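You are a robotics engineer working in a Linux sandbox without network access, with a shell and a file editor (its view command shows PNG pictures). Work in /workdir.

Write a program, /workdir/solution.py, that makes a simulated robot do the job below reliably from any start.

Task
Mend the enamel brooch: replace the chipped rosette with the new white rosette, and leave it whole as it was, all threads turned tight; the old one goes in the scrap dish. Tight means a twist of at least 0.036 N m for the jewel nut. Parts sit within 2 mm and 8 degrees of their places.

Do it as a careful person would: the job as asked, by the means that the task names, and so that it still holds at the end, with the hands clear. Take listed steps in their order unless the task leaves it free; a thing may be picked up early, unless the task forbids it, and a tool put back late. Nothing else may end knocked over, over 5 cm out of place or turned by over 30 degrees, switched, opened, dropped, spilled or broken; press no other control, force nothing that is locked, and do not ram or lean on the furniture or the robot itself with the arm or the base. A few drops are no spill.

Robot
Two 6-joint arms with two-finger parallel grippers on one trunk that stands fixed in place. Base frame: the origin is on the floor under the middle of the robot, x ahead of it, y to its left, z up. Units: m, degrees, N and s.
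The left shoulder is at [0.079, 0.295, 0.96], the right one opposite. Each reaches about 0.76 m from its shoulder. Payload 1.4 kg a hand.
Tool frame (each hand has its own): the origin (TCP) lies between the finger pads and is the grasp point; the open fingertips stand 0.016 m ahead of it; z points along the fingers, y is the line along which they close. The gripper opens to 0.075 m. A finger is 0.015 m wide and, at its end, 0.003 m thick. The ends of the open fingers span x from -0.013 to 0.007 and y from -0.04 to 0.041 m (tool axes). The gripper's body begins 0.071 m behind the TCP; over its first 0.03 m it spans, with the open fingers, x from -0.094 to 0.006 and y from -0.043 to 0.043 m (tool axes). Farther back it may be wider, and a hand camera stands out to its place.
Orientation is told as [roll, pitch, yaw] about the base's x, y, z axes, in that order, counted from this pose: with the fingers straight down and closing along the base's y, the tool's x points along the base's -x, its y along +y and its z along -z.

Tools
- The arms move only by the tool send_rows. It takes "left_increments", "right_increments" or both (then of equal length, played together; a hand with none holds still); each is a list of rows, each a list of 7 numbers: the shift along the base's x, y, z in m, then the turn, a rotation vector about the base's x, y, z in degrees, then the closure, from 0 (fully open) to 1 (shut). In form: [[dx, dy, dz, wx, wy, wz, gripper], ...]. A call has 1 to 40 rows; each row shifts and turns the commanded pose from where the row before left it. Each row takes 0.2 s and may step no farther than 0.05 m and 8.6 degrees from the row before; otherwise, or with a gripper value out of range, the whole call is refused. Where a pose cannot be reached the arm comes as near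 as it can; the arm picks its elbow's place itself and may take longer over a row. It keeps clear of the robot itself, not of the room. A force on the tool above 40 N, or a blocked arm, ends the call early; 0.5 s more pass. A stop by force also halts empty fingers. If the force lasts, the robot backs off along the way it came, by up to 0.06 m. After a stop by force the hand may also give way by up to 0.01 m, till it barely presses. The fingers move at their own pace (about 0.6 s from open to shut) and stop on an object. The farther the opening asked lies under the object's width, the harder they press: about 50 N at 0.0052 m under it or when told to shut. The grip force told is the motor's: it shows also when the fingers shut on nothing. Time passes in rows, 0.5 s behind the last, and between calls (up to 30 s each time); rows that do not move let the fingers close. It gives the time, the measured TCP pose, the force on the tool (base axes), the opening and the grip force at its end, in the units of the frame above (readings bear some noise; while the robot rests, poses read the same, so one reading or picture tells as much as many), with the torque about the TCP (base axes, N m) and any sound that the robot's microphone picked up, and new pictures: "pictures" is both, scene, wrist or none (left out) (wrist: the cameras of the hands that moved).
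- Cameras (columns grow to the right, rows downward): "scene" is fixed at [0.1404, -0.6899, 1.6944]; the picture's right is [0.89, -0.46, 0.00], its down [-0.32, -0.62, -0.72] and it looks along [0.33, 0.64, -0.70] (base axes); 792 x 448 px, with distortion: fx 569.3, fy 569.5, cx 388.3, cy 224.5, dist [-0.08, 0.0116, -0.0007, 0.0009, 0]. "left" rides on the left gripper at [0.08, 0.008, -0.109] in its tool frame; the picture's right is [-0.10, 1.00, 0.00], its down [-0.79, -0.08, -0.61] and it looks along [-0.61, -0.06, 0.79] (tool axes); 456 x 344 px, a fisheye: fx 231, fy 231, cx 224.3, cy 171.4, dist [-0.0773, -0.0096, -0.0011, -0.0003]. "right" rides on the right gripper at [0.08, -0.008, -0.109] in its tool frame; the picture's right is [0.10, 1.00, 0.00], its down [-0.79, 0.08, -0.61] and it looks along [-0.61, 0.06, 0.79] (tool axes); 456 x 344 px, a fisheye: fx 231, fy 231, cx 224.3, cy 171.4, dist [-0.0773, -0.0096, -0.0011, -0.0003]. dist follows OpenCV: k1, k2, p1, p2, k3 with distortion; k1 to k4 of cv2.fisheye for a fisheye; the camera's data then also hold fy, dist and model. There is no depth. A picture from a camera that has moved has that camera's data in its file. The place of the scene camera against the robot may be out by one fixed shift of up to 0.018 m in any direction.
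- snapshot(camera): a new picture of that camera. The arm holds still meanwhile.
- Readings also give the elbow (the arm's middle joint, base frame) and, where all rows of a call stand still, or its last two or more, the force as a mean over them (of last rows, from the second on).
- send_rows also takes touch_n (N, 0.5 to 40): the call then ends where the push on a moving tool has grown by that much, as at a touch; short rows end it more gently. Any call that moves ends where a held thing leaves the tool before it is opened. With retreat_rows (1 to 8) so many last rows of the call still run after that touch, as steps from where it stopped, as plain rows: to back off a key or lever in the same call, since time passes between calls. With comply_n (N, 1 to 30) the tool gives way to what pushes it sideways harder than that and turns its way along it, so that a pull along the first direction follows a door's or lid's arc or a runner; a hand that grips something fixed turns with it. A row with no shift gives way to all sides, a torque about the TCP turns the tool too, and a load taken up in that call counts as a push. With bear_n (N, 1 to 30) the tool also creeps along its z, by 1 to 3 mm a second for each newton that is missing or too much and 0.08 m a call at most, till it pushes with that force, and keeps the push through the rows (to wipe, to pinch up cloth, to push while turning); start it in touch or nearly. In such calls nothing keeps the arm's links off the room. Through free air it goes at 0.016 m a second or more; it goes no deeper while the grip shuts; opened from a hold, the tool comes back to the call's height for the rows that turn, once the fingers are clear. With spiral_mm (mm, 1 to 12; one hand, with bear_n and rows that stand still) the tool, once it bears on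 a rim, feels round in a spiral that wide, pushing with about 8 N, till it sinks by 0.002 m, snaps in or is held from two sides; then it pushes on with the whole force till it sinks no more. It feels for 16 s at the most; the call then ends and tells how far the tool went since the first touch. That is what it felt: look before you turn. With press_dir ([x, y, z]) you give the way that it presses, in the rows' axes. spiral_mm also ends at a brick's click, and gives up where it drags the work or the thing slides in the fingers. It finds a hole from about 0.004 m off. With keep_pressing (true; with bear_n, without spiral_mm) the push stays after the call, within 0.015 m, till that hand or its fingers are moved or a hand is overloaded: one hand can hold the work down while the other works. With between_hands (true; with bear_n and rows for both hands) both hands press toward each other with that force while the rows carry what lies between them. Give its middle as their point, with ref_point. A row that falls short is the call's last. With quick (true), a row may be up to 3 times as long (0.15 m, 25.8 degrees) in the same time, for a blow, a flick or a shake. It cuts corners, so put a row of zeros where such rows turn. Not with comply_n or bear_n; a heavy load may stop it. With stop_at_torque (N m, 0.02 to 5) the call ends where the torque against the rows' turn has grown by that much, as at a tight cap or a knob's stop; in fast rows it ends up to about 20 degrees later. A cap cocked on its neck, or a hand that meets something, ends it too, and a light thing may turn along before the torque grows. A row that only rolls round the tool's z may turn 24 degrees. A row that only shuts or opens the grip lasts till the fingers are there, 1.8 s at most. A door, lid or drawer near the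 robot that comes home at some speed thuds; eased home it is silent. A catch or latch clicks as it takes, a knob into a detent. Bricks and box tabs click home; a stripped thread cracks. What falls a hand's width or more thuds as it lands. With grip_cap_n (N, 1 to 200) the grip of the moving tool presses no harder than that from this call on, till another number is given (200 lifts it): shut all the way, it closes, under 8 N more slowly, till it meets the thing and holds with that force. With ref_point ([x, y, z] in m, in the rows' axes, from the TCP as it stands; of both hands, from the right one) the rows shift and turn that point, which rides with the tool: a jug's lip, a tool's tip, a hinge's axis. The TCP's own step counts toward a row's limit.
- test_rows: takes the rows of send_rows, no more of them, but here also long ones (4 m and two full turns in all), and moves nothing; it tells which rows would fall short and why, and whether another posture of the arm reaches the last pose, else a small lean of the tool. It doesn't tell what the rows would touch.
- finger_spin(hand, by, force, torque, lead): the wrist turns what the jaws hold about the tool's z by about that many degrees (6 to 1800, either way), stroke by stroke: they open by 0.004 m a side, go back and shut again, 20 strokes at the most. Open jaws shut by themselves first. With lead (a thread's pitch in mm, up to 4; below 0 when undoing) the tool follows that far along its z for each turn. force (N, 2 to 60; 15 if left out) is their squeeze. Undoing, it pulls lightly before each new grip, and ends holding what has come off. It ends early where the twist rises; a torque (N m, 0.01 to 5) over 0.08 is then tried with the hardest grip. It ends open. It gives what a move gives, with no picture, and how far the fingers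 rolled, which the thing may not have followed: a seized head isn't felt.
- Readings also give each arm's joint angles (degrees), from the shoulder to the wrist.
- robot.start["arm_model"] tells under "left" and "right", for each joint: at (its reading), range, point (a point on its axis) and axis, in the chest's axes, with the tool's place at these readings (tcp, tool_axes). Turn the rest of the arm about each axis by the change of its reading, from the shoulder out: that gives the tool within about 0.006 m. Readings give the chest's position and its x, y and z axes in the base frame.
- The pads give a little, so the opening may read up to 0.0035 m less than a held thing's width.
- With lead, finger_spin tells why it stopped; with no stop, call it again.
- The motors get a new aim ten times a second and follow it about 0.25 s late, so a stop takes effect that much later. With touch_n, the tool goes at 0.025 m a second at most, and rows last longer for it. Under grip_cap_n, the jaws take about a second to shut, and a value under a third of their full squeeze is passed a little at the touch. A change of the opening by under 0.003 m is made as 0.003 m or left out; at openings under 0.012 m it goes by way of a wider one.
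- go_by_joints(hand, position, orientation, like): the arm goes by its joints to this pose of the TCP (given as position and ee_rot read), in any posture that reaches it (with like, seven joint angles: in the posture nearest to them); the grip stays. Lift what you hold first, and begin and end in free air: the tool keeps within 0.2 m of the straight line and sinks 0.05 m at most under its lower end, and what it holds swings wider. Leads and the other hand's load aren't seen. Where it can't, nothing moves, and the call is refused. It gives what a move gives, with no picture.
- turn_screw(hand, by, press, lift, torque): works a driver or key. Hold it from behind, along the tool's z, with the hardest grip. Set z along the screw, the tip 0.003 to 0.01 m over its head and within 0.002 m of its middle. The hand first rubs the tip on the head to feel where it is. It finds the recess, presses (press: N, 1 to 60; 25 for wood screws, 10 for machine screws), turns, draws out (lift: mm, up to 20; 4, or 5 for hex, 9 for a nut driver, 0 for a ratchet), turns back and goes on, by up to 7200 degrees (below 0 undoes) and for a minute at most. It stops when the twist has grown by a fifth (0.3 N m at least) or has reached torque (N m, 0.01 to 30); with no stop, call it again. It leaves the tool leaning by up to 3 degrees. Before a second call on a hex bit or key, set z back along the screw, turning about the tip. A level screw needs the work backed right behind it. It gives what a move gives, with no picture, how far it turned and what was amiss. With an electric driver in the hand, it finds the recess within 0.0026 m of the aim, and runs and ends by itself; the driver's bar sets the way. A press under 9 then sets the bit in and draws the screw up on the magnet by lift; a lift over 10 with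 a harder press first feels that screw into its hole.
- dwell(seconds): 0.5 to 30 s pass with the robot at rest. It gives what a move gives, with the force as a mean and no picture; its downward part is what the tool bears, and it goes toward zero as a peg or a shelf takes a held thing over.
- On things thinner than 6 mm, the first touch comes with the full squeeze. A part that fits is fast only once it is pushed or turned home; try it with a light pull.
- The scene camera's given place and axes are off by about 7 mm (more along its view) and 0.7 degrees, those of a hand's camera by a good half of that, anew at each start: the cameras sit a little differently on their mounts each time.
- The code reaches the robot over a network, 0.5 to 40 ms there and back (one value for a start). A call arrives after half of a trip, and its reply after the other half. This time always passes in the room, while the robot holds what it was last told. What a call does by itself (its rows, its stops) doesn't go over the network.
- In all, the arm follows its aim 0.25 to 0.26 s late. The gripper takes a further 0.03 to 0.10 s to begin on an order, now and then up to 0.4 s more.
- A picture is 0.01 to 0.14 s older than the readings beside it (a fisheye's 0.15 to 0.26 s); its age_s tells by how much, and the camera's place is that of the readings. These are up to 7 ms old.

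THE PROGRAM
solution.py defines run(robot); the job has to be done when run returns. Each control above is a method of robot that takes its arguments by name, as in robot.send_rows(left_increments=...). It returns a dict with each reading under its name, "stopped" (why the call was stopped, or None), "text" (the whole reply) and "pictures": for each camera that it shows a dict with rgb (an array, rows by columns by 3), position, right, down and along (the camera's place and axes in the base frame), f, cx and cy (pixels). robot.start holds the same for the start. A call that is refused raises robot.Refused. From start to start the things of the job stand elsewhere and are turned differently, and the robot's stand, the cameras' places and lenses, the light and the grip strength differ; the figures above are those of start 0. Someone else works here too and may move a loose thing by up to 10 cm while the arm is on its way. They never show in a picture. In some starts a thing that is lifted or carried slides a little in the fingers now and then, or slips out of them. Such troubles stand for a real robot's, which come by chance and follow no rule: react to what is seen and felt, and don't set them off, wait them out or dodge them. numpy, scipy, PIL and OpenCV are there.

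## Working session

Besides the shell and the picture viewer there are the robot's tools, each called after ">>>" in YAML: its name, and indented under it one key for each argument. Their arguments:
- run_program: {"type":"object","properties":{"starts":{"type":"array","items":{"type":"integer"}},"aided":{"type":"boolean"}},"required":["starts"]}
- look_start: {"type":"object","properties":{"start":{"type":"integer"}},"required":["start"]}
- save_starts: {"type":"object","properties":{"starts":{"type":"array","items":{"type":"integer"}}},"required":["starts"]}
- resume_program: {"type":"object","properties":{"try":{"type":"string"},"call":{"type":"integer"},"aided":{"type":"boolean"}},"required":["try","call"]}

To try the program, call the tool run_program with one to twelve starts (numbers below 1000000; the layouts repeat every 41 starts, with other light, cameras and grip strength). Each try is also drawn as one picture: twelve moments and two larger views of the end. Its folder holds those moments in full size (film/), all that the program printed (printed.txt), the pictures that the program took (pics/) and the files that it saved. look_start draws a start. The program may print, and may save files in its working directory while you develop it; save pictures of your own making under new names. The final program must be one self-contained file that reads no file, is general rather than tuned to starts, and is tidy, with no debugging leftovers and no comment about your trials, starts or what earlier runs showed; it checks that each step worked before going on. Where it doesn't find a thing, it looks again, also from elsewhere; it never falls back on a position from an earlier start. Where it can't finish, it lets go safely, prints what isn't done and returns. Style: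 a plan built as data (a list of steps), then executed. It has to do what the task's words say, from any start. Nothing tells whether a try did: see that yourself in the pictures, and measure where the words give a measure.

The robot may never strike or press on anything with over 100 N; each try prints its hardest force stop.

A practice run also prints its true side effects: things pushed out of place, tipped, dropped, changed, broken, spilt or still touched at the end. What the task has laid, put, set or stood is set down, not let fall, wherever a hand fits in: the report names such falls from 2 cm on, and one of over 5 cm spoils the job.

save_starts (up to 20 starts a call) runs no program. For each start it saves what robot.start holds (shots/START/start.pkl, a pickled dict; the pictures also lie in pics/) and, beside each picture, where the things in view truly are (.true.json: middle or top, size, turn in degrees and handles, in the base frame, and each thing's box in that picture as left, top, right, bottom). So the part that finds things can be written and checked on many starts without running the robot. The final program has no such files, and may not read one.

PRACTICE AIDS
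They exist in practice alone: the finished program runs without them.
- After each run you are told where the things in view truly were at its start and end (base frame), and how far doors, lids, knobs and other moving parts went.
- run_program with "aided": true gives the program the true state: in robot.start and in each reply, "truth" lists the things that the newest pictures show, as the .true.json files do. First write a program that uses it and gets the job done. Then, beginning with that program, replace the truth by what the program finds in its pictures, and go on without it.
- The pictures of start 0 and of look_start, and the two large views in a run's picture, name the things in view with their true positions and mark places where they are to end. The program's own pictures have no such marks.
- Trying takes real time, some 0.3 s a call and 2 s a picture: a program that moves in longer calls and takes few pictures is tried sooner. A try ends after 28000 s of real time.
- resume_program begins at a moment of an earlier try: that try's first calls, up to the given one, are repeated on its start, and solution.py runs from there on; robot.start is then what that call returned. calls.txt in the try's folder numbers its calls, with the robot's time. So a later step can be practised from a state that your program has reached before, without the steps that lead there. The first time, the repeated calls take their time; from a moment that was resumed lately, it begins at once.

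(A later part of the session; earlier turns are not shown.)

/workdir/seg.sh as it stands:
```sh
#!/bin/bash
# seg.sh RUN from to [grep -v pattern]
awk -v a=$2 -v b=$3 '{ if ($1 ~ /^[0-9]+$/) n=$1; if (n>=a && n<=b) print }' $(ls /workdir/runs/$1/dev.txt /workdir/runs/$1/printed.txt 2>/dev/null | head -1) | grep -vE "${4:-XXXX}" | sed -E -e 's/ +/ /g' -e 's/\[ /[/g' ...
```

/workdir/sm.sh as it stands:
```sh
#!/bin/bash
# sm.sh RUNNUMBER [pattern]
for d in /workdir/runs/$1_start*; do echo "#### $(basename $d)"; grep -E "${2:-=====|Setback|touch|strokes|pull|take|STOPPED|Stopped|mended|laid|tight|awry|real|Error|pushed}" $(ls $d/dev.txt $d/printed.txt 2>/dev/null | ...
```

>>> run_program:
  starts: [2,7,10,13,16,19,24,0]
  aided: true

```text
start 2: the program ran to its end; ended at 1676 s after 1365 calls; force stops 0; side effects: none; picture: runs/027_start2/film.png
truly, at the start (base frame, m): new white rosette middle [0.368, 0.125, 0.77], turned -80.0 degrees; pink rosette middle [0.408, 0.03, 0.794], turned -90.0 degrees; yellow rosette middle [0.408, 0.03, 0.8], turned -90.0 degrees; jewel nut middle [0.408, 0.03, 0.809], turned -90.0 degrees; chipped rosette middle [0.408, 0.03, 0.789], turned -90.0 degrees; scrap dish top [0.428, -0.13, 0.763], turned 180.0 degrees; brooch back middle [0.397, 0.03, 0.791], turned -90.0 degrees; scrap dish middle [0.428, -0.13, 0.768], turned -90.0 degrees; brooch board middle [0.408, 0.03, 0.766], turned -90.0 degrees; orange earring card middle [0.58, 0.25, 0.753], turned -85.0 degrees; brooch leaflet middle [0.652, -0.02, 0.883], turned -90.0 degrees; padded mailer middle [0.63, -0.32, 0.757], turned -88.0 degrees; purple earring card middle [0.665, 0.245, 0.753], turned -94.0 degrees
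truly, at the end (base frame, m): new white rosette middle [0.408, 0.03, 0.789], turned -87.0 degrees; pink rosette middle [0.408, 0.03, 0.794], turned -89.0 degrees; yellow rosette middle [0.408, 0.03, 0.8], turned -90.0 degrees; jewel nut middle [0.408, 0.029, 0.809], turned -30.0 degrees; chipped rosette middle [0.43, -0.126, 0.766], turned -18.0 degrees; scrap dish top [0.428, -0.13, 0.763], turned 180.0 degrees; brooch back middle [0.397, 0.029, 0.791], turned -89.0 degrees; brooch board middle [0.408, 0.03, 0.766], turned -90.0 degrees; scrap dish middle [0.428, -0.13, 0.768], turned -90.0 degrees; brooch leaflet middle [0.652, -0.02, 0.883], turned -90.0 degrees; orange earring card middle [0.58, 0.25, 0.753], turned -85.0 degrees; purple earring card middle [0.665, 0.245, 0.753], turned -94.0 degrees; scarf middle [0.464, -0.544, 0.773], its own corners [[0.435, -0.571, 0.755], [0.385, -0.63, 0.797], [0.397, -0.458, 0.75], [0.499, -0.441, 0.75]], 23% lying open; green earring card middle [0.75, 0.25, 0.753], turned -88.0 degrees; padded mailer middle [0.63, -0.32, 0.757], turned -88.0 degrees; thank you card middle [0.65, 0.375, 0.75], turned -94.0 degrees
truly, parts that move: label printer power button slides from 0 (shut) to 2 (open) mm: -0 at the start, -0 to -0 on the way, -0 at the end
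Setback: the place is out of the arm's reach
Setback: the place is out of the arm's reach
The brooch is mended.
real 1694 cpu 28 calls 1366

start 7: the program ran to its end; ended at 896 s after 707 calls; force stops 0; side effects: none; picture: runs/027_start7/film.png
truly, at the start (base frame, m): new white rosette middle [0.368, 0.025, 0.77], turned -80.0 degrees; pink rosette middle [0.408, -0.07, 0.794], turned -90.0 degrees; yellow rosette middle [0.408, -0.07, 0.8], turned -90.0 degrees; jewel nut middle [0.408, -0.07, 0.809], turned -90.0 degrees; chipped rosette middle [0.408, -0.07, 0.789], turned -90.0 degrees; scrap dish top [0.428, -0.23, 0.763], turned 180.0 degrees; scrap dish middle [0.428, -0.23, 0.768], turned -90.0 degrees; brooch back middle [0.397, -0.07, 0.791], turned -90.0 degrees; brooch board middle [0.408, -0.07, 0.766], turned -90.0 degrees; brooch leaflet middle [0.652, -0.12, 0.883], turned -90.0 degrees; orange earring card middle [0.58, 0.15, 0.753], turned -85.0 degrees; padded mailer middle [0.63, -0.42, 0.757], turned -88.0 degrees
truly, at the end (base frame, m): new white rosette middle [0.409, -0.07, 0.793], turned -93.0 degrees; pink rosette middle [0.41, -0.069, 0.798], turned -82.0 degrees; yellow rosette middle [0.41, -0.067, 0.804], turned -79.0 degrees; jewel nut middle [0.411, -0.064, 0.816], turned -64.0 degrees; chipped rosette middle [0.432, -0.224, 0.766], turned -79.0 degrees; scrap dish top [0.428, -0.23, 0.763], turned 180.0 degrees; brooch back middle [0.398, -0.07, 0.796], turned -88.0 degrees; brooch board middle [0.408, -0.07, 0.766], turned -90.0 degrees; scrap dish middle [0.428, -0.23, 0.768], turned -90.0 degrees; brooch leaflet middle [0.652, -0.12, 0.883], turned -90.0 degrees; orange earring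 card middle [0.58, 0.15, 0.753], turned -85.0 degrees; purple earring card middle [0.665, 0.145, 0.753], turned -94.0 degrees; order slip middle [0.595, 0.42, 0.75], turned -90.0 degrees; padded mailer middle [0.63, -0.42, 0.757], turned -88.0 degrees
truly, parts that move: label printer print button slides from 0 (shut) to 2 (open) mm: -0 at the start, -0 to -0 on the way, -0 at the end; label printer power button slides from 0 (shut) to 2 (open) mm: -0 at the start, -0 to -0 on the way, -0 at the end
Setback: the jewel nut is not where it was
Setback: the jewel nut is not where it was
Setback: the jewel nut is not where it was
Setback: the jewel nut is not where it was
Setback: the jewel nut is not where it was
Setback: the jewel nut is not where it was
Stopped, as the jewel nut is not where it was. Not done: turn the jewel nut tight; check the brooch and take the hand clear.
real 879 cpu 18 calls 708

start 10: the program ran to its end; ended at 211 s after 177 calls; force stops 0; side effects: none; picture: runs/027_start10/film.png
truly, at the start (base frame, m): new white rosette middle [0.468, 0.125, 0.77], turned -80.0 degrees; pink rosette middle [0.508, 0.03, 0.794], turned -90.0 degrees; yellow rosette middle [0.508, 0.03, 0.8], turned -90.0 degrees; jewel nut middle [0.508, 0.03, 0.809], turned -90.0 degrees; chipped rosette middle [0.508, 0.03, 0.789], turned -90.0 degrees; scrap dish top [0.528, -0.13, 0.763], turned 180.0 degrees; brooch back middle [0.497, 0.03, 0.791], turned -90.0 degrees; brooch board middle [0.508, 0.03, 0.766], turned -90.0 degrees; scrap dish middle [0.528, -0.13, 0.768], turned -90.0 degrees
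truly, at the end (base frame, m): new white rosette middle [0.468, 0.125, 0.77], turned -80.0 degrees; pink rosette middle [0.508, 0.03, 0.794], turned -87.0 degrees; yellow rosette middle [0.508, 0.03, 0.8], turned -87.0 degrees; jewel nut middle [0.508, 0.03, 0.81], turned 122.0 degrees; chipped rosette middle [0.508, 0.03, 0.789], turned -87.0 degrees; scrap dish top [0.528, -0.13, 0.763], turned 180.0 degrees; brooch back middle [0.497, 0.03, 0.791], turned -89.0 degrees; brooch board middle [0.508, 0.03, 0.766], turned -90.0 degrees; scrap dish middle [0.528, -0.13, 0.768], turned -90.0 degrees; brooch leaflet middle [0.736, -0.024, 0.883], turned -91.0 degrees; orange earring card middle [0.68, 0.25, 0.753], turned -85.0 degrees; purple earring card middle [0.765, 0.245, 0.753], turned -94.0 degrees; green earring card middle [0.85, 0.25, 0.753], turned -88.0 degrees; padded mailer middle [0.73, -0.32, 0.757], turned -88.0 degrees; thank you card middle [0.75, 0.375, 0.75], turned -94.0 degrees
Setback: a move fell short
Stopped, as the brooch board is not to be seen. Not done: unscrew the jewel nut and lay it aside; lay the yellow rosette aside; lay the pink rosette aside; put the chipped rosette in the scrap dish; put the new rosette on the post; put the pink rosette on the post; put the yellow rosette on the post; start the jewel nut on its thread; turn the jewel nut tight; check the brooch and take the hand clear.
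real 202 cpu 5 calls 178

start 13: the program ran to its end; ended at 1504 s after 1322 calls; force stops 0; side effects: none; picture: runs/027_start13/film.png
truly, at the start (base frame, m): new white rosette middle [0.468, 0.025, 0.77], turned -80.0 degrees; pink rosette middle [0.508, -0.07, 0.794], turned -90.0 degrees; yellow rosette middle [0.508, -0.07, 0.8], turned -90.0 degrees; jewel nut middle [0.508, -0.07, 0.809], turned -90.0 degrees; chipped rosette middle [0.508, -0.07, 0.789], turned -90.0 degrees; scrap dish top [0.528, -0.23, 0.763], turned 180.0 degrees; brooch back middle [0.497, -0.07, 0.791], turned -90.0 degrees; brooch board middle [0.508, -0.07, 0.766], turned -90.0 degrees; scrap dish middle [0.528, -0.23, 0.768], turned -90.0 degrees
truly, at the end (base frame, m): new white rosette middle [0.508, -0.07, 0.789], turned -91.0 degrees; pink rosette middle [0.507, -0.07, 0.794], turned -85.0 degrees; yellow rosette middle [0.507, -0.07, 0.8], turned -88.0 degrees; jewel nut middle [0.508, -0.07, 0.812], turned -63.0 degrees; chipped rosette middle [0.528, -0.231, 0.766], turned -112.0 degrees; scrap dish top [0.528, -0.23, 0.763], turned 180.0 degrees; brooch back middle [0.497, -0.07, 0.791], turned -91.0 degrees; brooch board middle [0.508, -0.07, 0.766], turned -90.0 degrees; scrap dish middle [0.528, -0.23, 0.768], turned -90.0 degrees; brooch leaflet middle [0.752, -0.12, 0.883], turned -90.0 degrees; orange earring card middle [0.68, 0.15, 0.753], turned -85.0 degrees
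truly, parts that move: postal scale tare button slides from 0 (shut) to 2 (open) mm: -0 at the start, -0 to -0 on the way, -0 at the end
Setback: the fingers missed the jewel nut
Setback: the hand does not get to its place
Setback: the hand does not get to its place
Setback: the hand does not get to its place
Setback: the hand does not get to its place
Setback: the hand does not get to its place
Setback: the hand does not get to its place
Stopped, as the hand does not get to its place. Not done: turn the jewel nut tight; check the brooch and take the hand clear.
real 1434 cpu 26 calls 1323

start 16: the program ran to its end; ended at 520 s after 346 calls; force stops 0; side effects: none; picture: runs/027_start16/film.png
truly, at the start (base frame, m): new white rosette middle [0.318, 0.025, 0.77], turned -80.0 degrees; pink rosette middle [0.358, -0.07, 0.794], turned -90.0 degrees; yellow rosette middle [0.358, -0.07, 0.8], turned -90.0 degrees; jewel nut middle [0.358, -0.07, 0.809], turned -90.0 degrees; chipped rosette middle [0.358, -0.07, 0.789], turned -90.0 degrees; scrap dish top [0.378, -0.23, 0.763], turned 180.0 degrees; scrap dish middle [0.378, -0.23, 0.768], turned -90.0 degrees; brooch back middle [0.347, -0.07, 0.791], turned -90.0 degrees; brooch board middle [0.358, -0.07, 0.766], turned -90.0 degrees; brooch leaflet middle [0.602, -0.12, 0.883], turned -90.0 degrees; orange earring card middle [0.53, 0.15, 0.753], turned -85.0 degrees; padded mailer middle [0.58, -0.42, 0.757], turned -88.0 degrees; purple earring card middle [0.615, 0.145, 0.753], turned -94.0 degrees
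truly, at the end (base frame, m): new white rosette middle [0.318, 0.025, 0.77], turned -80.0 degrees; pink rosette middle [0.358, -0.07, 0.794], turned -82.0 degrees; yellow rosette middle [0.358, -0.07, 0.8], turned -82.0 degrees; jewel nut middle [0.448, -0.142, 0.765], turned 105.0 degrees; chipped rosette middle [0.358, -0.07, 0.789], turned -84.0 degrees; scrap dish top [0.378, -0.23, 0.763], turned 180.0 degrees; brooch back middle [0.347, -0.07, 0.791], turned -90.0 degrees; brooch board middle [0.358, -0.07, 0.766], turned -90.0 degrees; scrap dish middle [0.378, -0.23, 0.768], turned -90.0 degrees; brooch leaflet middle [0.602, -0.12, 0.883], turned -90.0 degrees; orange earring card middle [0.53, 0.15, 0.753], turned -85.0 degrees; purple earring card middle [0.615, 0.145, 0.753], turned -94.0 degrees; order slip middle [0.545, 0.42, 0.75], turned -90.0 degrees; thank you card middle [0.6, 0.275, 0.75], turned -94.0 degrees; flower brooch middle [0.54, 0.53, 0.754], turned 180.0 degrees; padded mailer middle [0.58, -0.42, 0.757], turned -88.0 degrees
truly, parts that move: label printer power button slides from 0 (shut) to 2 (open) mm: -0 at the start, -0 to -0 on the way, -0 at the end
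Setback: the fingers missed the jewel nut
Setback: the fingers missed the jewel nut
Setback: the fingers missed the jewel nut
Setback: the fingers missed the jewel nut
Setback: the fingers missed the jewel nut
Setback: the fingers missed the jewel nut
Stopped, as the fingers missed the jewel nut. Not done: unscrew the jewel nut and lay it aside; lay the yellow rosette aside; lay the pink rosette aside; put the chipped rosette in the scrap dish; put the new rosette on the post; put the pink rosette on the post; put the yellow rosette on the post; start the jewel nut on its thread; turn the jewel nut tight; check the brooch and take the hand clear.
real 487 cpu 8 calls 347

start 19: the program ran to its end; ended at 641 s after 426 calls; force stops 0; side effects: none; picture: runs/027_start19/film.png
truly, at the start (base frame, m): new white rosette middle [0.318, 0.075, 0.77], turned -80.0 degrees; pink rosette middle [0.358, -0.02, 0.794], turned -90.0 degrees; yellow rosette middle [0.358, -0.02, 0.8], turned -90.0 degrees; jewel nut middle [0.358, -0.02, 0.809], turned -90.0 degrees; chipped rosette middle [0.358, -0.02, 0.789], turned -90.0 degrees; scrap dish top [0.378, -0.18, 0.763], turned 180.0 degrees; scrap dish middle [0.378, -0.18, 0.768], turned -90.0 degrees; brooch back middle [0.347, -0.02, 0.791], turned -90.0 degrees; brooch board middle [0.358, -0.02, 0.766], turned -90.0 degrees; brooch leaflet middle [0.594, -0.071, 0.883], turned -88.0 degrees; padded mailer middle [0.58, -0.37, 0.757], turned -88.0 degrees; orange earring card middle [0.53, 0.2, 0.753], turned -85.0 degrees; scarf middle [0.414, -0.594, 0.773], its own corners [[0.385, -0.621, 0.755], [0.335, -0.68, 0.797], [0.347, -0.508, 0.75], [0.449, -0.491, 0.75]], 23% lying open
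truly, at the end (base frame, m): new white rosette middle [0.318, 0.075, 0.77], turned -80.0 degrees; pink rosette middle [0.358, -0.02, 0.794], turned -82.0 degrees; yellow rosette middle [0.358, -0.02, 0.8], turned -94.0 degrees; jewel nut middle [0.459, -0.029, 0.765], turned -62.0 degrees; chipped rosette middle [0.358, -0.02, 0.789], turned -83.0 degrees; scrap dish top [0.378, -0.18, 0.763], turned 180.0 degrees; brooch back middle [0.347, -0.021, 0.791], turned -90.0 degrees; brooch board middle [0.358, -0.02, 0.766], turned -90.0 degrees; scrap dish middle [0.378, -0.18, 0.768], turned -90.0 degrees; brooch leaflet middle [0.594, -0.071, 0.883], turned -88.0 degrees; orange earring card middle [0.53, 0.2, 0.753], turned -85.0 degrees; purple earring card middle [0.615, 0.195, 0.753], turned -94.0 degrees; order slip middle [0.545, 0.47, 0.75], turned -90.0 degrees; thank you card middle [0.6, 0.325, 0.75], turned -94.0 degrees; padded mailer middle [0.58, -0.37, 0.757], turned -88.0 degrees; green earring card middle [0.7, 0.2, 0.753], turned -88.0 degrees
truly, parts that move: postal scale tare button slides from 0 (shut) to 2 (open) mm: -0 at the start, -0 to -0 on the way, -0 at the end
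Setback: the fingers missed the jewel nut
Setback: the fingers missed the jewel nut
Setback: the fingers missed the jewel nut
Setback: the fingers missed the jewel nut
Setback: the fingers missed the jewel nut
Setback: the fingers missed the jewel nut
Stopped, as the fingers missed the jewel nut. Not done: unscrew the jewel nut and lay it aside; lay the yellow rosette aside; lay the pink rosette aside; put the chipped rosette in the scrap dish; put the new rosette on the post; put the pink rosette on the post; put the yellow rosette on the post; start the jewel nut on its thread; turn the jewel nut tight; check the brooch and take the hand clear.
real 644 cpu 9 calls 427

start 24: the program ran to its end; ended at 1813 s after 1726 calls; force stops 0; side effects: fl back was pushed out of place; picture: runs/027_start24/film.png
truly, at the start (base frame, m): new white rosette middle [0.518, 0.225, 0.77], turned -80.0 degrees; pink rosette middle [0.558, 0.13, 0.794], turned -90.0 degrees; yellow rosette middle [0.558, 0.13, 0.8], turned -90.0 degrees; jewel nut middle [0.558, 0.13, 0.809], turned -90.0 degrees; chipped rosette middle [0.558, 0.13, 0.789], turned -90.0 degrees; scrap dish top [0.578, -0.03, 0.763], turned 180.0 degrees; brooch back middle [0.547, 0.13, 0.791], turned -90.0 degrees; brooch board middle [0.558, 0.13, 0.766], turned -90.0 degrees; scrap dish middle [0.578, -0.03, 0.768], turned -90.0 degrees
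truly, at the end (base frame, m): new white rosette middle [0.478, 0.054, 0.773], turned -35.0 degrees; pink rosette middle [0.476, 0.054, 0.778], turned -42.0 degrees; yellow rosette middle [0.475, 0.053, 0.784], turned -40.0 degrees; jewel nut middle [0.474, 0.051, 0.797], turned 8.0 degrees; chipped rosette middle [0.577, -0.028, 0.766], turned -47.0 degrees; scrap dish top [0.579, -0.031, 0.763], turned -180.0 degrees; brooch back middle [0.468, 0.048, 0.773], turned -55.0 degrees; brooch board middle [0.559, 0.129, 0.766], turned -90.0 degrees; scrap dish middle [0.579, -0.031, 0.768], turned -90.0 degrees; brooch leaflet middle [0.8, 0.082, 0.883], turned -91.0 degrees; orange earring card middle [0.73, 0.35, 0.753], turned -85.0 degrees; padded mailer middle [0.78, -0.22, 0.757], turned -88.0 degrees; music box board middle [0.71, 0.098, 0.47], turned -90.0 degrees; scarf middle [0.614, -0.444, 0.773], its own corners [[0.585, -0.471, 0.755], [0.535, -0.53, 0.797], [0.547, -0.358, 0.75], [0.649, -0.341, 0.75]], 23% lying open
truly, parts that move: postal scale tare button slides from 0 (shut) to 2 (open) mm: -0 at the start, -0 to -0 on the way, -0 at the end; earring drawer slides from 0 (shut) to 392 (open) mm: 0 at the start, 0 to 0 on the way, 0 at the end
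Setback: the hand does not get to its place
Setback: a move fell short
Setback: the hand does not get to its place
Setback: the hand does not get to its place
Setback: the hand does not get to its place
Setback: the hand does not get to its place
Setback: the hand does not get to its place
Setback: the hand does not get to its place
Stopped, as the hand does not get to its place. Not done: start the jewel nut on its thread; turn the jewel nut tight; check the brooch and take the hand clear.
real 2153 cpu 30 calls 1727

start 0: the program ran to its end; ended at 1451 s after 1160 calls; force stops 0; side effects: none; picture: runs/027_start0/film.png
truly, at the start (base frame, m): new white rosette middle [0.468, 0.175, 0.77], turned -80.0 degrees; pink rosette middle [0.508, 0.08, 0.794], turned -90.0 degrees; yellow rosette middle [0.508, 0.08, 0.8], turned -90.0 degrees; jewel nut middle [0.508, 0.08, 0.809], turned -90.0 degrees; chipped rosette middle [0.508, 0.08, 0.789], turned -90.0 degrees; scrap dish top [0.528, -0.08, 0.763], turned -180.0 degrees; brooch back middle [0.497, 0.08, 0.791], turned -90.0 degrees; brooch board middle [0.508, 0.08, 0.766], turned -90.0 degrees; scrap dish middle [0.528, -0.08, 0.768], turned -90.0 degrees; orange earring card middle [0.68, 0.3, 0.753], turned -85.0 degrees
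truly, at the end (base frame, m): new white rosette middle [0.508, 0.079, 0.789], turned -91.0 degrees; pink rosette middle [0.508, 0.079, 0.794], turned -92.0 degrees; yellow rosette middle [0.508, 0.079, 0.8], turned -93.0 degrees; jewel nut middle [0.508, 0.08, 0.809], turned -6.0 degrees; chipped rosette middle [0.527, -0.079, 0.766], turned -84.0 degrees; scrap dish top [0.528, -0.08, 0.763], turned 180.0 degrees; brooch back middle [0.497, 0.08, 0.791], turned -91.0 degrees; brooch board middle [0.508, 0.08, 0.766], turned -90.0 degrees; scrap dish middle [0.528, -0.08, 0.768], turned -90.0 degrees; brooch leaflet middle [0.752, 0.03, 0.883], turned -90.0 degrees; orange earring card middle [0.68, 0.3, 0.753], turned -85.0 degrees; purple earring card middle [0.765, 0.295, 0.753], turned -94.0 degrees; scarf middle [0.565, -0.493, 0.773], its own corners [[0.535, -0.52, 0.755], [0.485, -0.58, 0.797], [0.497, -0.408, 0.75], [0.599, -0.39, 0.75]], 23% lying open; padded mailer middle [0.73, -0.27, 0.757], turned -88.0 degrees
truly, parts that move: postal scale tare button slides from 0 (shut) to 2 (open) mm: -0 at the start, -0 to -0 on the way, -0 at the end
Setback: the place is out of the arm's reach
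Setback: the place is out of the arm's reach
Setback: the place is out of the arm's reach
Setback: the place is out of the arm's reach
Setback: the place is out of the arm's reach
Setback: the place is out of the arm's reach
Stopped, as the place is out of the arm's reach. Not done: check the brooch and take the hand clear.
real 1421 cpu 30 calls 1161
```

```bash
cd /workdir; ./sm.sh 027 "=====|Setback|strokes|pull|STOPPED|tight\?|awry|pushed" 48 | sed -e 's/STOPPED stopped in row/ST/g' -e 's/ rosette//g' -e 's/\(left\|right\) hand): the torque[a-z ]*//g' -e 's/tight? False/F/g' | cut -c1-2600
```

```text
#### 027_start0
0 =choose_arm ;1 =survey ;27 =feel_mat ;43 =lay_aside jewel nut ;43 strokes 10 -116.02 63.98 ;258 pull 4.6 2.5 2.51 0.66 ;262 pull 4.35 0.2 2.19 0.89 ;278 =lay_aside yellow ;334 =lay_aside pink ;387 =scrap chipped ;454 =thread_on new ;526 pushed [ 1.07 -0.66 45.75] ;546 =thread_on pink ;603 pushed [ 0.05 1.64 45.6 ] ;620 =thread_on yellow ;667 pushed [ 0.95 -0.67 47.57] ;676 pushed [ 0.91 0.45 46.74] ;686 =screw_on jewel nut ;748 pushed [ 0.8 -0.35 48.2 ] ;755 pull 4.37 2.93 1.29 0.61 ;762 =tighten jewel nut ;794 F 289.42 ;804 F 469.03 ;814 F 648.53 ;826 F 828.18 ;835 F 1007.7 ;860 F 1187.34 ;881 F 1366.66 ;906 F 1546.11 ;920 F 1725.69 ;939 F 1905.05 ;950 F 2084.76 ;960 ST 19 (left hand): the t;960 tight? True 2176.87 ;971 ST 4 (left hand): the to;971 tight? True 2181.4 ;975 awry [3.58 3.49 3.84] ;1012 awry loose [2.92 3.44 2.88] ;1040 awry turned [-0.8 -0.99 0.2 ] ;1067 awry turned [-0.97 -1.01 -0.16] ;1098 ST 19 (left hand): the ;1098 tight? True 2168.0 ;1125 ST 3 (left hand): the t;1125 tight? True 2170.83 ;1129 awry [-0.72 -0.3 1.02] ;1129 =inspect ;Setback: the place is out of the arm's reach;Setback: the place is out of the arm's reach;Setback: the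 place is out of the arm's reach;Setback: the place is out of the arm's reach;Setback: the place is out of the arm's reach;Setback: the place is out of the arm's reach;
#### 027_start10
0 =choose_arm ;1 =survey ;13 =feel_mat ;30 =lay_aside jewel nut ;30 strokes 19 -91.79 28.21 ;Setback: a move fell short;
#### 027_start13
0 =choose_arm ;1 =survey ;17 =feel_mat ;35 =lay_aside jewel nut ;35 strokes 16 -43.47 96.53 ;Setback: the fingers missed the jewel nut;57 strokes 16 -43.59 96.41 ;278 pull 2.32 2.37 0.85 0.76 ;309 pull 4.27 3.57 1.92 0.7 ;333 pull 2.68 2.71 1.68 0.65 ;361 pull 1.07 2.28 1.2 0.58 ;405 pull 2.04 2.17 1.57 0.72 ;411 pull 5.22 0.62 4.09 0.89 ;433 =lay_aside yellow ;518 =lay_aside pink ;580 =scrap chipped ;663 =thread_on new ;713 pushed [ 0.76 0.2 44.5 ] ;731 =thread_on pink ;772 pushed [-0.68 0.13 41.88] ;781 =thread_on yellow ;825 pushed [-1.08 -0.18 43.84] ;832 =screw_on jewel nut ;900 pushed [ 0.72 0.24 47.79] ;906 pull 1.26 1.16 0.65 0.94 ;912 pull 5.46 3.95 0.2 1.0 ;919 =tighten jewel nut ;Setback: the hand does not get to its place;999 F 249.87 ;1015 F 390.01 ;1034 F 529.79 ;Setback: the hand does not get to its place;Setback: the hand does not get to its place;Setback: the hand does not get to its place;Setback: the hand does not get to its place;1270 F 669.71 ;Setback: the hand does not get to its place;
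#### 027_start16
0 =choose_arm ;1 =survey ;13 =feel_mat ;32 =lay_aside jewel nut ;32 strokes 10 -52.37 127.63 ;184 pull 2.31 4.3 3.08 0.59 ;Setback: the fingers missed the jewel nut;211 strokes 10 -56.33 123.67 ;Setback: the fingers missed the jewel nut;235 strokes 10 -55.99 124.01 ;Setback: the fingers missed the jewel nut;263 strokes 10 -55.42 124.58 ;Setback: the fingers missed the jewel nut;286 strokes 10 -54.96 125.04 ;Setback: the fingers missed the jewel nut;307 strokes 10 -54.63 125.37 ;Setback: the fingers missed the jewel nut;
#### 027_start19
0 =choose_arm ;1 =survey ;13 =feel_mat ;27 =lay_aside jewel nut ;27 strokes 10 -45.98 134.02 ;173 pull 3.9 3.83 0.95 0.59 ;199 pull 3.36 3.01 1.64 0.67 ;221 pull 4.1 2.68 0.33 0.76 ;243 pull 3.46 3.3 1.63 0.62 ;277 pull 3.8 2.15 1.25 0.79 ;Setback: the fingers missed the jewel nut;304 strokes 10 -47.06 132.94 ;Setback: the fingers missed the jewel nut;330 strokes 10 -46.9 133.1 ;Setback: the fingers missed the jewel nut;356 strokes 10 -46.77 133.23 ;Setback: the fingers missed the jewel nut;378 strokes 10 -46.58 133.42 ;Setback: the fingers missed the jewel nut;404 strokes 10 -46.54 133.46 ;Setback: the fingers missed the jewel nut;
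#### 027_start2
0 =choose_arm ;1 =survey ;13 =feel_mat ;30 =lay_aside jewel nut ;30 strokes 10 -126.61 53.39 ;177 pull 10.62 0.48 29.03 1.0 ;183 pull 15.36 0.36 9.41 0.97 ;198 =lay_aside yellow ;257 =lay_aside pink ;310 =scrap chipped ;371 =thread_on new ;416 pushed [ 0.35 -0.56 44.49] ;430 =thread_on pink ;475 pushed [-0.47 -0.16 44.37] ;483 =thread_on yellow ;549 pushed [ 0.31 0.25 44.9 ] ;559 =screw_on jewel nut ;602 pushed [-0.03 0.35 47.74] ;609 pull 5.91 3.02 1.8 0.59 ;617 =tighten jewel nut ;646 F 305.65 ;663 F 485.15 ;678 F 664.84 ;690 F 844.5 ;704 F 1024.09 ;712 F 1203.61 ;720 F 1383.14 ;727 F 1562.63 ;740 F 1742.29 ;752 F 1921.94 ;764 F 2101.55 ;775 ST 17 (left hand): the t;775 tight? True 2177.6 ;790 ST 5 (left hand): the to;790 tight? True 2186.66 ;794 awry [-14.53 -13.28 13.89] ;841 awry loose [-14.82 -14.54 12.49] ;881 awry turned [-4.59 -3.8 23.25] ;912 awry turned [-4.38 -2.34 24.79] ;976 awry turned [-6.71 -5.16 -1.99] ;996 ST 20 (left hand): the t;996 tight? True 2176.26 ;1009 ST 6 (left hand): the t;1009 tight? True 2186.22 ;1013 awry [-6.06 -4.39 -0.08] ;1033 awry loose [-5.91 -4.55 -0.69] ;1068 awry turned [-5.04 -3.24 0.26] ;1107 awry turned [-4.16 -1.72 3.75] ;1141 awry turned [-4.93 -2.54 -1.58] ;1165 ST 21 (left hand): the ;1165 tight? True 2184.11 ;1177 ST 10 (left hand): the ;1177 tight? True 2202.34 ;1181 awry [-4.67 -1.83 1.02] ;1205 awry loose [-4.7 -2.3 -0.36] ;1242 awry turned [-3.37 -0.54 1.7 ] ;1285 awry turned [-3.13 -0.88 0.42] ;1309 ST 22 (left hand): the ;1309 tight? True 2184.57 ;1348 ST 10 (left hand): the ;1348 tight? True 2203.69 ;1352 awry [-2.36 0.76 2.17] ;1352 =inspect ;Setback: the place is out of the arm's reach;Setback: the place is out of the arm's reach;
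#### 027_start24
0 =choose_arm ;1 =survey ;13 =feel_mat ;33 =lay_aside jewel nut ;33 strokes 19 -79.3 40.7 ;435 pull 1.06 2.37 0.25 0.97 ;456 pull 5.36 3.3 2.56 0.62 ;460 pull 25.63 1.0 17.65 1.0 ;475 =lay_aside yellow ;542 =lay_aside pink ;609 =scrap chipped ;Setback: the hand does not get to its place;Setback: a move fell short;850 =thread_on new ;900 pushed [ 0.05 0.23 43.67] ;918 =thread_on pink ;987 pushed [ 2.5 -1.99 48.88] ;1011 pushed [ 3.12 -1.9 48.73] ;1026 pushed [ 2.63 -2.05 48.77] ;1070 pushed [-1.18 -0.8 43.62] ;1084 =thread_on yellow ;1146 pushed [ 1.52 -1.54 43.33] ;1155 =screw_on jewel nut ;Setback: the hand does not get to its place;Setback: the hand does not get to its place;Setback: the hand does not get to its place;Setback: the hand does not get to its place;Setback: the hand does not get to its place;Setback: the hand does not get to its place;1724 ST 8 (left hand): the f;
#### 027_start7
0 =choose_arm ;1 =survey ;13 =feel_mat ;29 =lay_aside jewel nut ;29 strokes 10 -55.73 124.27 ;174 pull 4.15 5.33 5.75 0.56 ;179 pull 7.02 0.57 2.96 0.91 ;196 =lay_aside yellow ;247 =lay_aside pink ;301 =scrap chipped ;379 =thread_on new ;422 pushed [ 0.97 0.87 45.15] ;444 =thread_on pink ;504 pushed [ 0.06 0.54 41.54] ;515 =thread_on yellow ;561 pushed [-0.35 0.44 44.59] ;571 =screw_on jewel nut ;611 pushed [ 0.46 1.34 48.09] ;618 pull 4.73 1.7 1.6 0.65 ;622 pull 6.92 6.15 1.13 0.83 ;628 =tighten jewel nut ;Setback: the jewel nut is not where it was;Setback: the jewel nut is not where it was;Setback: the jewel nut is not where it was;Setback: the jewel nut is not where it was;Setback: the jewel nut is not where it was;Setback: the jewel nut is not where it was;
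```

```bash
cd /workdir && ./seg.sh 027_start16 168 192 "miss|TEXT" 190 | sed 's/| chipped.*| back/| back/'; echo; ./seg.sh 027_start19 160 182 "miss|TEXT" 190| sed 's/| chipped.*| back/| back/'; grep -A1 -E "^[0-9]+ pull" runs/027_start19/dev.txt | sed -E -e 's/ +/ /g' -e 's/\| chipped.*\| back/| back/' -e 's/\| board.*//'
```

```text
168 look True 0.97 tip [0.12 0.75 51.94] tilt 10.0 yaw -52.7 open 35.6 jump [0.84 0.1 -0.41] 
168 fit back [-0.04 -0.44 26.97] yaw -0.7 tilt 0.2 share 1.000 
172 look True 0.93 tip [0.37 0.36 50.98] tilt 10.2 yaw -52.2 open 35.6 jump [0.47 0.51 -0.08] 
172 fit back [-0.16 -0.38 26.97] yaw -0.6 tilt 0.2 share 1.000 
175 look True 0.96 tip [0.15 0.04 51.03] tilt 10.2 yaw -52.1 open 35.6 jump [0.22 0.13 -0. ] 
175 fit back [-0.11 -0.43 26.97] yaw -0.7 tilt 0.2 share 1.000 
177 look True 0.94 tip [0.17 0. 51.16] tilt 10.2 yaw -52.1 open 12.4 jump [-0.11 -0.07 0.07] 
177 fit back [0.31 0.01 26.97] yaw -0.4 tilt 0.2 share 1.000 
177 fit jewel nut [-0.02 0.39 47.25] yaw 0.0 tilt 0.0 share 1.000 
178 TURN 180.0 gone 179.8 screwed -90 tip [0.19 0.9 51.61] F [-2.5 -2. 0.7] T [0.09 -0.02 0.02] open 12.4 grip 15.1 cmd-q [0.15 -0.13 0.29 -0.25 0.95 0.16] None 
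184 look True 0.81 tip [9.19 -6.52 53.73] tilt 16.6 yaw 114.4 open 12.4 jump [0.95 0.65 1.89] 
184 fit jewel nut [8.89 -7.38 49.71] yaw 166.5 tilt 6.5 share 1.000 in hand [1.79 0.63 3.67] 
184 fit back [-0.14 0.07 27.01] yaw -6.8 tilt 0.1 share 0.417 
184 pull 2.31 4.3 3.08 0.59 
 jewel [10 -9 59] y3 t16 | yellow [8 -6 46] y-90 t18 | pink [6 -4 41] y-90 t18 | back [-6 -4 41] y-94 t21
189 look True 0.79 tip [1.93 -0.42 50.56] tilt 10.8 yaw 114.7 open 12.4 jump [1.79 -0.42 1.22] 
189 fit jewel nut [2.01 -0.7 46.66] yaw 166.8 tilt 0.7 share 0.929 in hand [1.01 0.03 3.78] 
189 fit back [2.57 0.13 26.99] yaw 0.5 tilt 0.0 share 0.583 

161 look True 0.94 tip [-4.9 -1.81 46.86] tilt 9.8 yaw -45.3 open 35.6 jump [0.21 0.04 0.47] 
161 fit back [0.36 -1.13 26.98] yaw 0.3 tilt 0.2 share 1.000 
165 look True 0.93 tip [0.16 -0.99 50.98] tilt 9.8 yaw -45.9 open 35.6 jump [0.22 0.34 -0.71] 
165 fit back [0.24 -0.92 26.98] yaw 0.5 tilt 0.2 share 0.970 
167 look True 0.89 tip [0.06 -1.07 50.57] tilt 9.8 yaw -46.0 open 12.5 jump [0.11 -0.05 0.05] 
167 fit back [0.03 -1.13 26.97] yaw -1.9 tilt 0.2 share 1.000 
167 fit jewel nut [-0.41 -0.79 47.25] yaw -0.0 tilt 0.0 share 1.000 
168 TURN 180.0 gone 179.8 screwed -90 tip [-0.83 -0.6 51.27] F [-1.7 -1.1 0.3] T [0.02 0.02 -0.02] open 12.5 grip 12.9 cmd-q [-0.05 0.31 -0.49 0.47 0.6 -0.07] None 
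173 look True 0.96 tip [7.85 -4.78 54.67] tilt 16.3 yaw 121.4 open 12.5 jump [0.8 0.16 -0.9 ] 
173 fit jewel nut [7.89 -5.24 51.28] yaw 167.4 tilt 6.5 share 0.982 in hand [1.35 0.17 3.14] 
173 fit back [-2.08 -1.03 27.02] yaw -8.0 tilt 0.1 share 0.417 
173 pull 3.9 3.83 0.95 0.59 
 jewel [8 -6 58] y10 t10 | yellow [5 -4 45] y-94 t15 | pink [4 -3 39] y-90 t15 | back [-7 -3 39] y-92 t16
179 look True 0.99 tip [-0.06 -0.39 51.14] tilt 10.5 yaw 121.4 open 12.5 jump [0.98 -0.47 -0.17] 
179 fit jewel nut [0.45 -0.85 47.82] yaw 167.4 tilt 0.8 share 1.000 in hand [1.26 -0.22 3.15] 
179 fit back [1.03 -1.07 26.99] yaw -1.6 tilt 0.0 share 0.542 
173 pull 3.9 3.83 0.95 0.59 
 jewel [ 8 -6 58] y10 t10 | yellow [ 5 -4 45] y-94 t15 | pink [ 4 -3 39] y-90 t15 | back [-7 -3 39] y-92 t16 
--
199 pull 3.36 3.01 1.64 0.67 
 jewel [ 7 -3 57] y113 t7 | yellow [ 4 -3 44] y-95 t12 | pink [ 3 -2 38] y-90 t12 | back [-8 -2 38] y-91 t12 
--
221 pull 4.1 2.68 0.33 0.76 
 jewel [ 6 -3 58] y-167 t4 | yellow [ 4 -2 44] y-97 t10 | pink [ 3 -1 38] y-90 t10 | back [-9 -2 37] y-91 t10 
--
243 pull 3.46 3.3 1.63 0.62 
 jewel [ 8 -4 57] y-58 t9 | yellow [ 5 -2 44] y-98 t14 | pink [ 4 -2 39] y-90 t14 | back [-8 -1 38] y-91 t14 
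--
277 pull 3.8 2.15 1.25 0.79 
 jewel [ 6 -2 58] y56 t3 | yellow [ 4 -2 44] y-94 t9 | pink [ 3 -1 39] y-83 t9 | back [-8 -1 37] y-90 t9 
```

```bash
cd /workdir && python3 ov.py 027_start19 3 3 173,199,221,243,277,179 "(150,130,300,270)"
```

```text
(no output)
```

View /workdir/my/v.png

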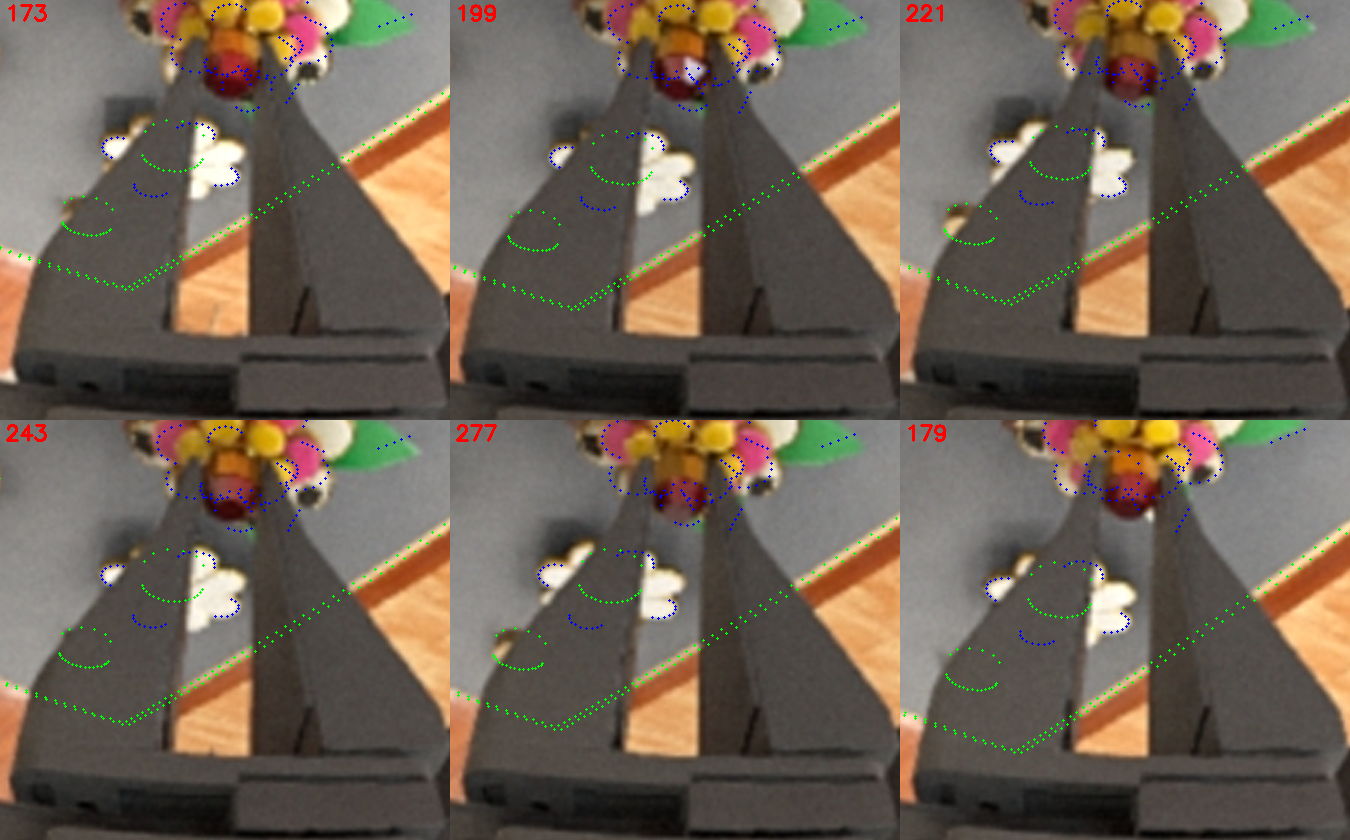

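```bash
cd /workdir && ./seg.sh 027_start10 150 180 "fit back" 200 | sed 's/| chipped.*| back/| back/'; echo; ./seg.sh 027_start13 919 1000 "fit back" 150 | sed 's/| chipped.*| back/| back/'
```

```text
160 look True 0.91 tip [-0.06 -1.03 63.6 ] tilt 17.9 yaw -90.3 open 36.1 jump [1.17 -0.93 2.92] 
160 miss [-0.37 1.87 -0.41 -1.21 -2.04 0.49] 
165 look True 0.99 tip [-1.45 -1.57 56.15] tilt 18.0 yaw -90.2 open 36.1 jump [-1.99 0.01 -1.8 ] 
165 miss [0.84 2.24 7.04 -1.15 -2.43 0.53] 
172 look True 0.91 tip [-0.09 0.71 82. ] tilt 17.7 yaw -90.1 open 36.1 jump [11.03 -12. 11.67] 
172 miss [-0.25 0. -18.81 -1.35 -1.77 0.33] 
Setback: a move fell short
174 RECOVER 
 jewel [0 0 51] y122 t0 | yellow [0 0 41] y-87 t0 | pink [0 0 35] y-87 t0 | back [-11 0 32] y-89 t0
175 RECOVER 
 jewel [0 0 51] y122 t0 | yellow [0 0 41] y-87 t0 | pink [0 0 35] y-87 t0 | back [-11 0 32] y-89 t0
Stopped, as the brooch board is not to be seen. Not done: unscrew the jewel nut and lay it aside; lay the yellow rosette aside; lay the pink rosette aside; put the chipped rosette in the scrap dish; p
real 202 cpu 5 calls 178

919 ===== tighten jewel nut 
 jewel [0 -1 54] y139 t0 | yellow [1 0 41] y-85 t0 | pink [1 -1 35] y-88 t0 | back [-11 -1 32] 
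919 fit jewel nut [0.82 -0.72 47.22] yaw 57.5 tilt 0.0 share 0.562 
922 look True 0.99 tip [-29.65 -1.49 113.97] tilt 10.4 yaw 13.5 open 25.1 jump [-1.05 0.98 -1.36] 
922 fit jewel nut [0.64 -0.46 47.21] yaw -0.0 tilt 0.0 share 0.964 
925 look True 0.93 tip [-1.01 -3.46 72.77] tilt 16.1 yaw 96.1 open 36.0 jump [3.13 -0.03 -0.13] 
925 miss [2.4 2.67 -7.34 -0.04 -0.44 -0.15] 
928 look True 0.93 tip [0.27 -1.71 66.26] tilt 16.0 yaw 96.1 open 36.0 jump [0.52 0.31 0.34] 
928 miss [1.28 0.98 -0.83 0.02 -0.4 -0.14] 
929 look True 0.93 tip [0.25 -1.71 66.27] tilt 16.0 yaw 96.1 open 36.0 jump [0. 0.03 -0. ] 
929 miss [1.33 1.1 -14.83 0.02 -0.39 -0.14] 
939 look True 0.94 tip [0.53 -1.21 49.75] tilt 16.2 yaw 95.9 open 36.0 jump [-1.08 -2.45 -2.48] 
939 miss [0.78 0.44 1.69 -0.13 -0.22 0.02] 
942 look True 0.95 tip [-0.04 -1.66 50.04] tilt 16.2 yaw 96.1 open 36.0 jump [0.87 1.35 1.31] 
942 miss [1.7 0.73 1.39 -0.15 -0.23 -0.17] 
947 look True 0.94 tip [2.1 -0.56 53.56] tilt 16.5 yaw 96.7 open 36.0 jump [-0.21 -0.62 -0.62] 
947 miss [-0.47 -0.25 -2.12 -0.55 0.69 -0.58] 
952 look True 0.94 tip [-0.23 -1.43 51.28] tilt 16.4 yaw 96.6 open 36.0 jump [0.57 0.56 0.46] 
952 miss [1.92 0.41 0.16 -0.43 0.18 -0.62] 
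956 look True 0.94 tip [0.18 -1.12 50.15] tilt 16.5 yaw 95.5 open 36.0 jump [0.49 0.99 1.25] 
956 miss [1.51 0.1 1.28 -0.47 0.13 0.55] 
961 look True 0.94 tip [-3.28 -2.66 47.14] tilt 16.5 yaw 96.6 open 36.0 jump [-0.76 0.06 -0.28] 
961 miss [4.97 1.64 4.3 -0.47 0. -0.58] 
Setback: the hand does not get to its place
966 RECOVER 
 jewel [0 -1 54] y139 t0 | yellow [1 0 41] y-85 t0 | pink [1 -1 35] y-88 t0 | back [-11 -1 32] 
970 fit jewel nut [0.8 -0.33 47.2 ] yaw -0.0 tilt 0.0 share 1.000 
972 look True 0.93 tip [-1.08 -4.05 70.68] tilt 15.8 yaw 95.5 open 36.0 jump [3.43 -1.04 -0.33] 
972 miss [2.46 2.99 -5.24 0.19 -0.34 0.04] 
978 look True 0.93 tip [-3.07 -3.37 60.22] tilt 15.7 yaw 95.5 open 36.0 jump [0.36 -0.06 -0.13] 
978 miss [4.52 2.36 5.21 0.33 -0.18 0.1 ] 
984 look True 0.93 tip [-0.14 -1.73 62.84] tilt 16.0 yaw 95.7 open 36.0 jump [-0.2 -0.19 0.31] 
984 miss [1.66 0.72 2.59 -0.06 0.39 -0.04] 
985 look True 0.94 tip [-0.1 -1.72 62.83] tilt 16.0 yaw 95.7 open 36.0 jump [-0.01 -0.06 0.01] 
985 miss [1.63 0.7 -11.4 -0.06 0.37 -0.04] 
994 look True 0.94 tip [2.45 -2.14 53.3 ] tilt 16.7 yaw 95.8 open 36.0 jump [0.93 -0.74 -0.16] 
994 miss [-0.86 1.1 -1.87 -0.72 1.09 -0.07] 
997 look True 0.95 tip [1.46 -1.62 51.47] tilt 16.4 yaw 95.9 open 36.0 jump [0.64 -0.01 -0.12] 
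997 miss [0.12 0.58 -0.04 -0.48 0.9 -0.14] 
999 TURN -140.0 gone -139.9 screwed 250 tip [0.19 -2.34 51.79] F [-0.8 0.1 0. ] T [0. -0.02 -0.01] open 13.3 grip 13.8 cmd-q [-0.04 -0.23 0.62 -1.01 -
999 tight? False 249.87 
 jewel [0 0 54] y-1 t0 | yellow [1 0 41] y-86 t0 | pink [0 0 35] y-90 t0 | back [-11 0 32] y-91
```

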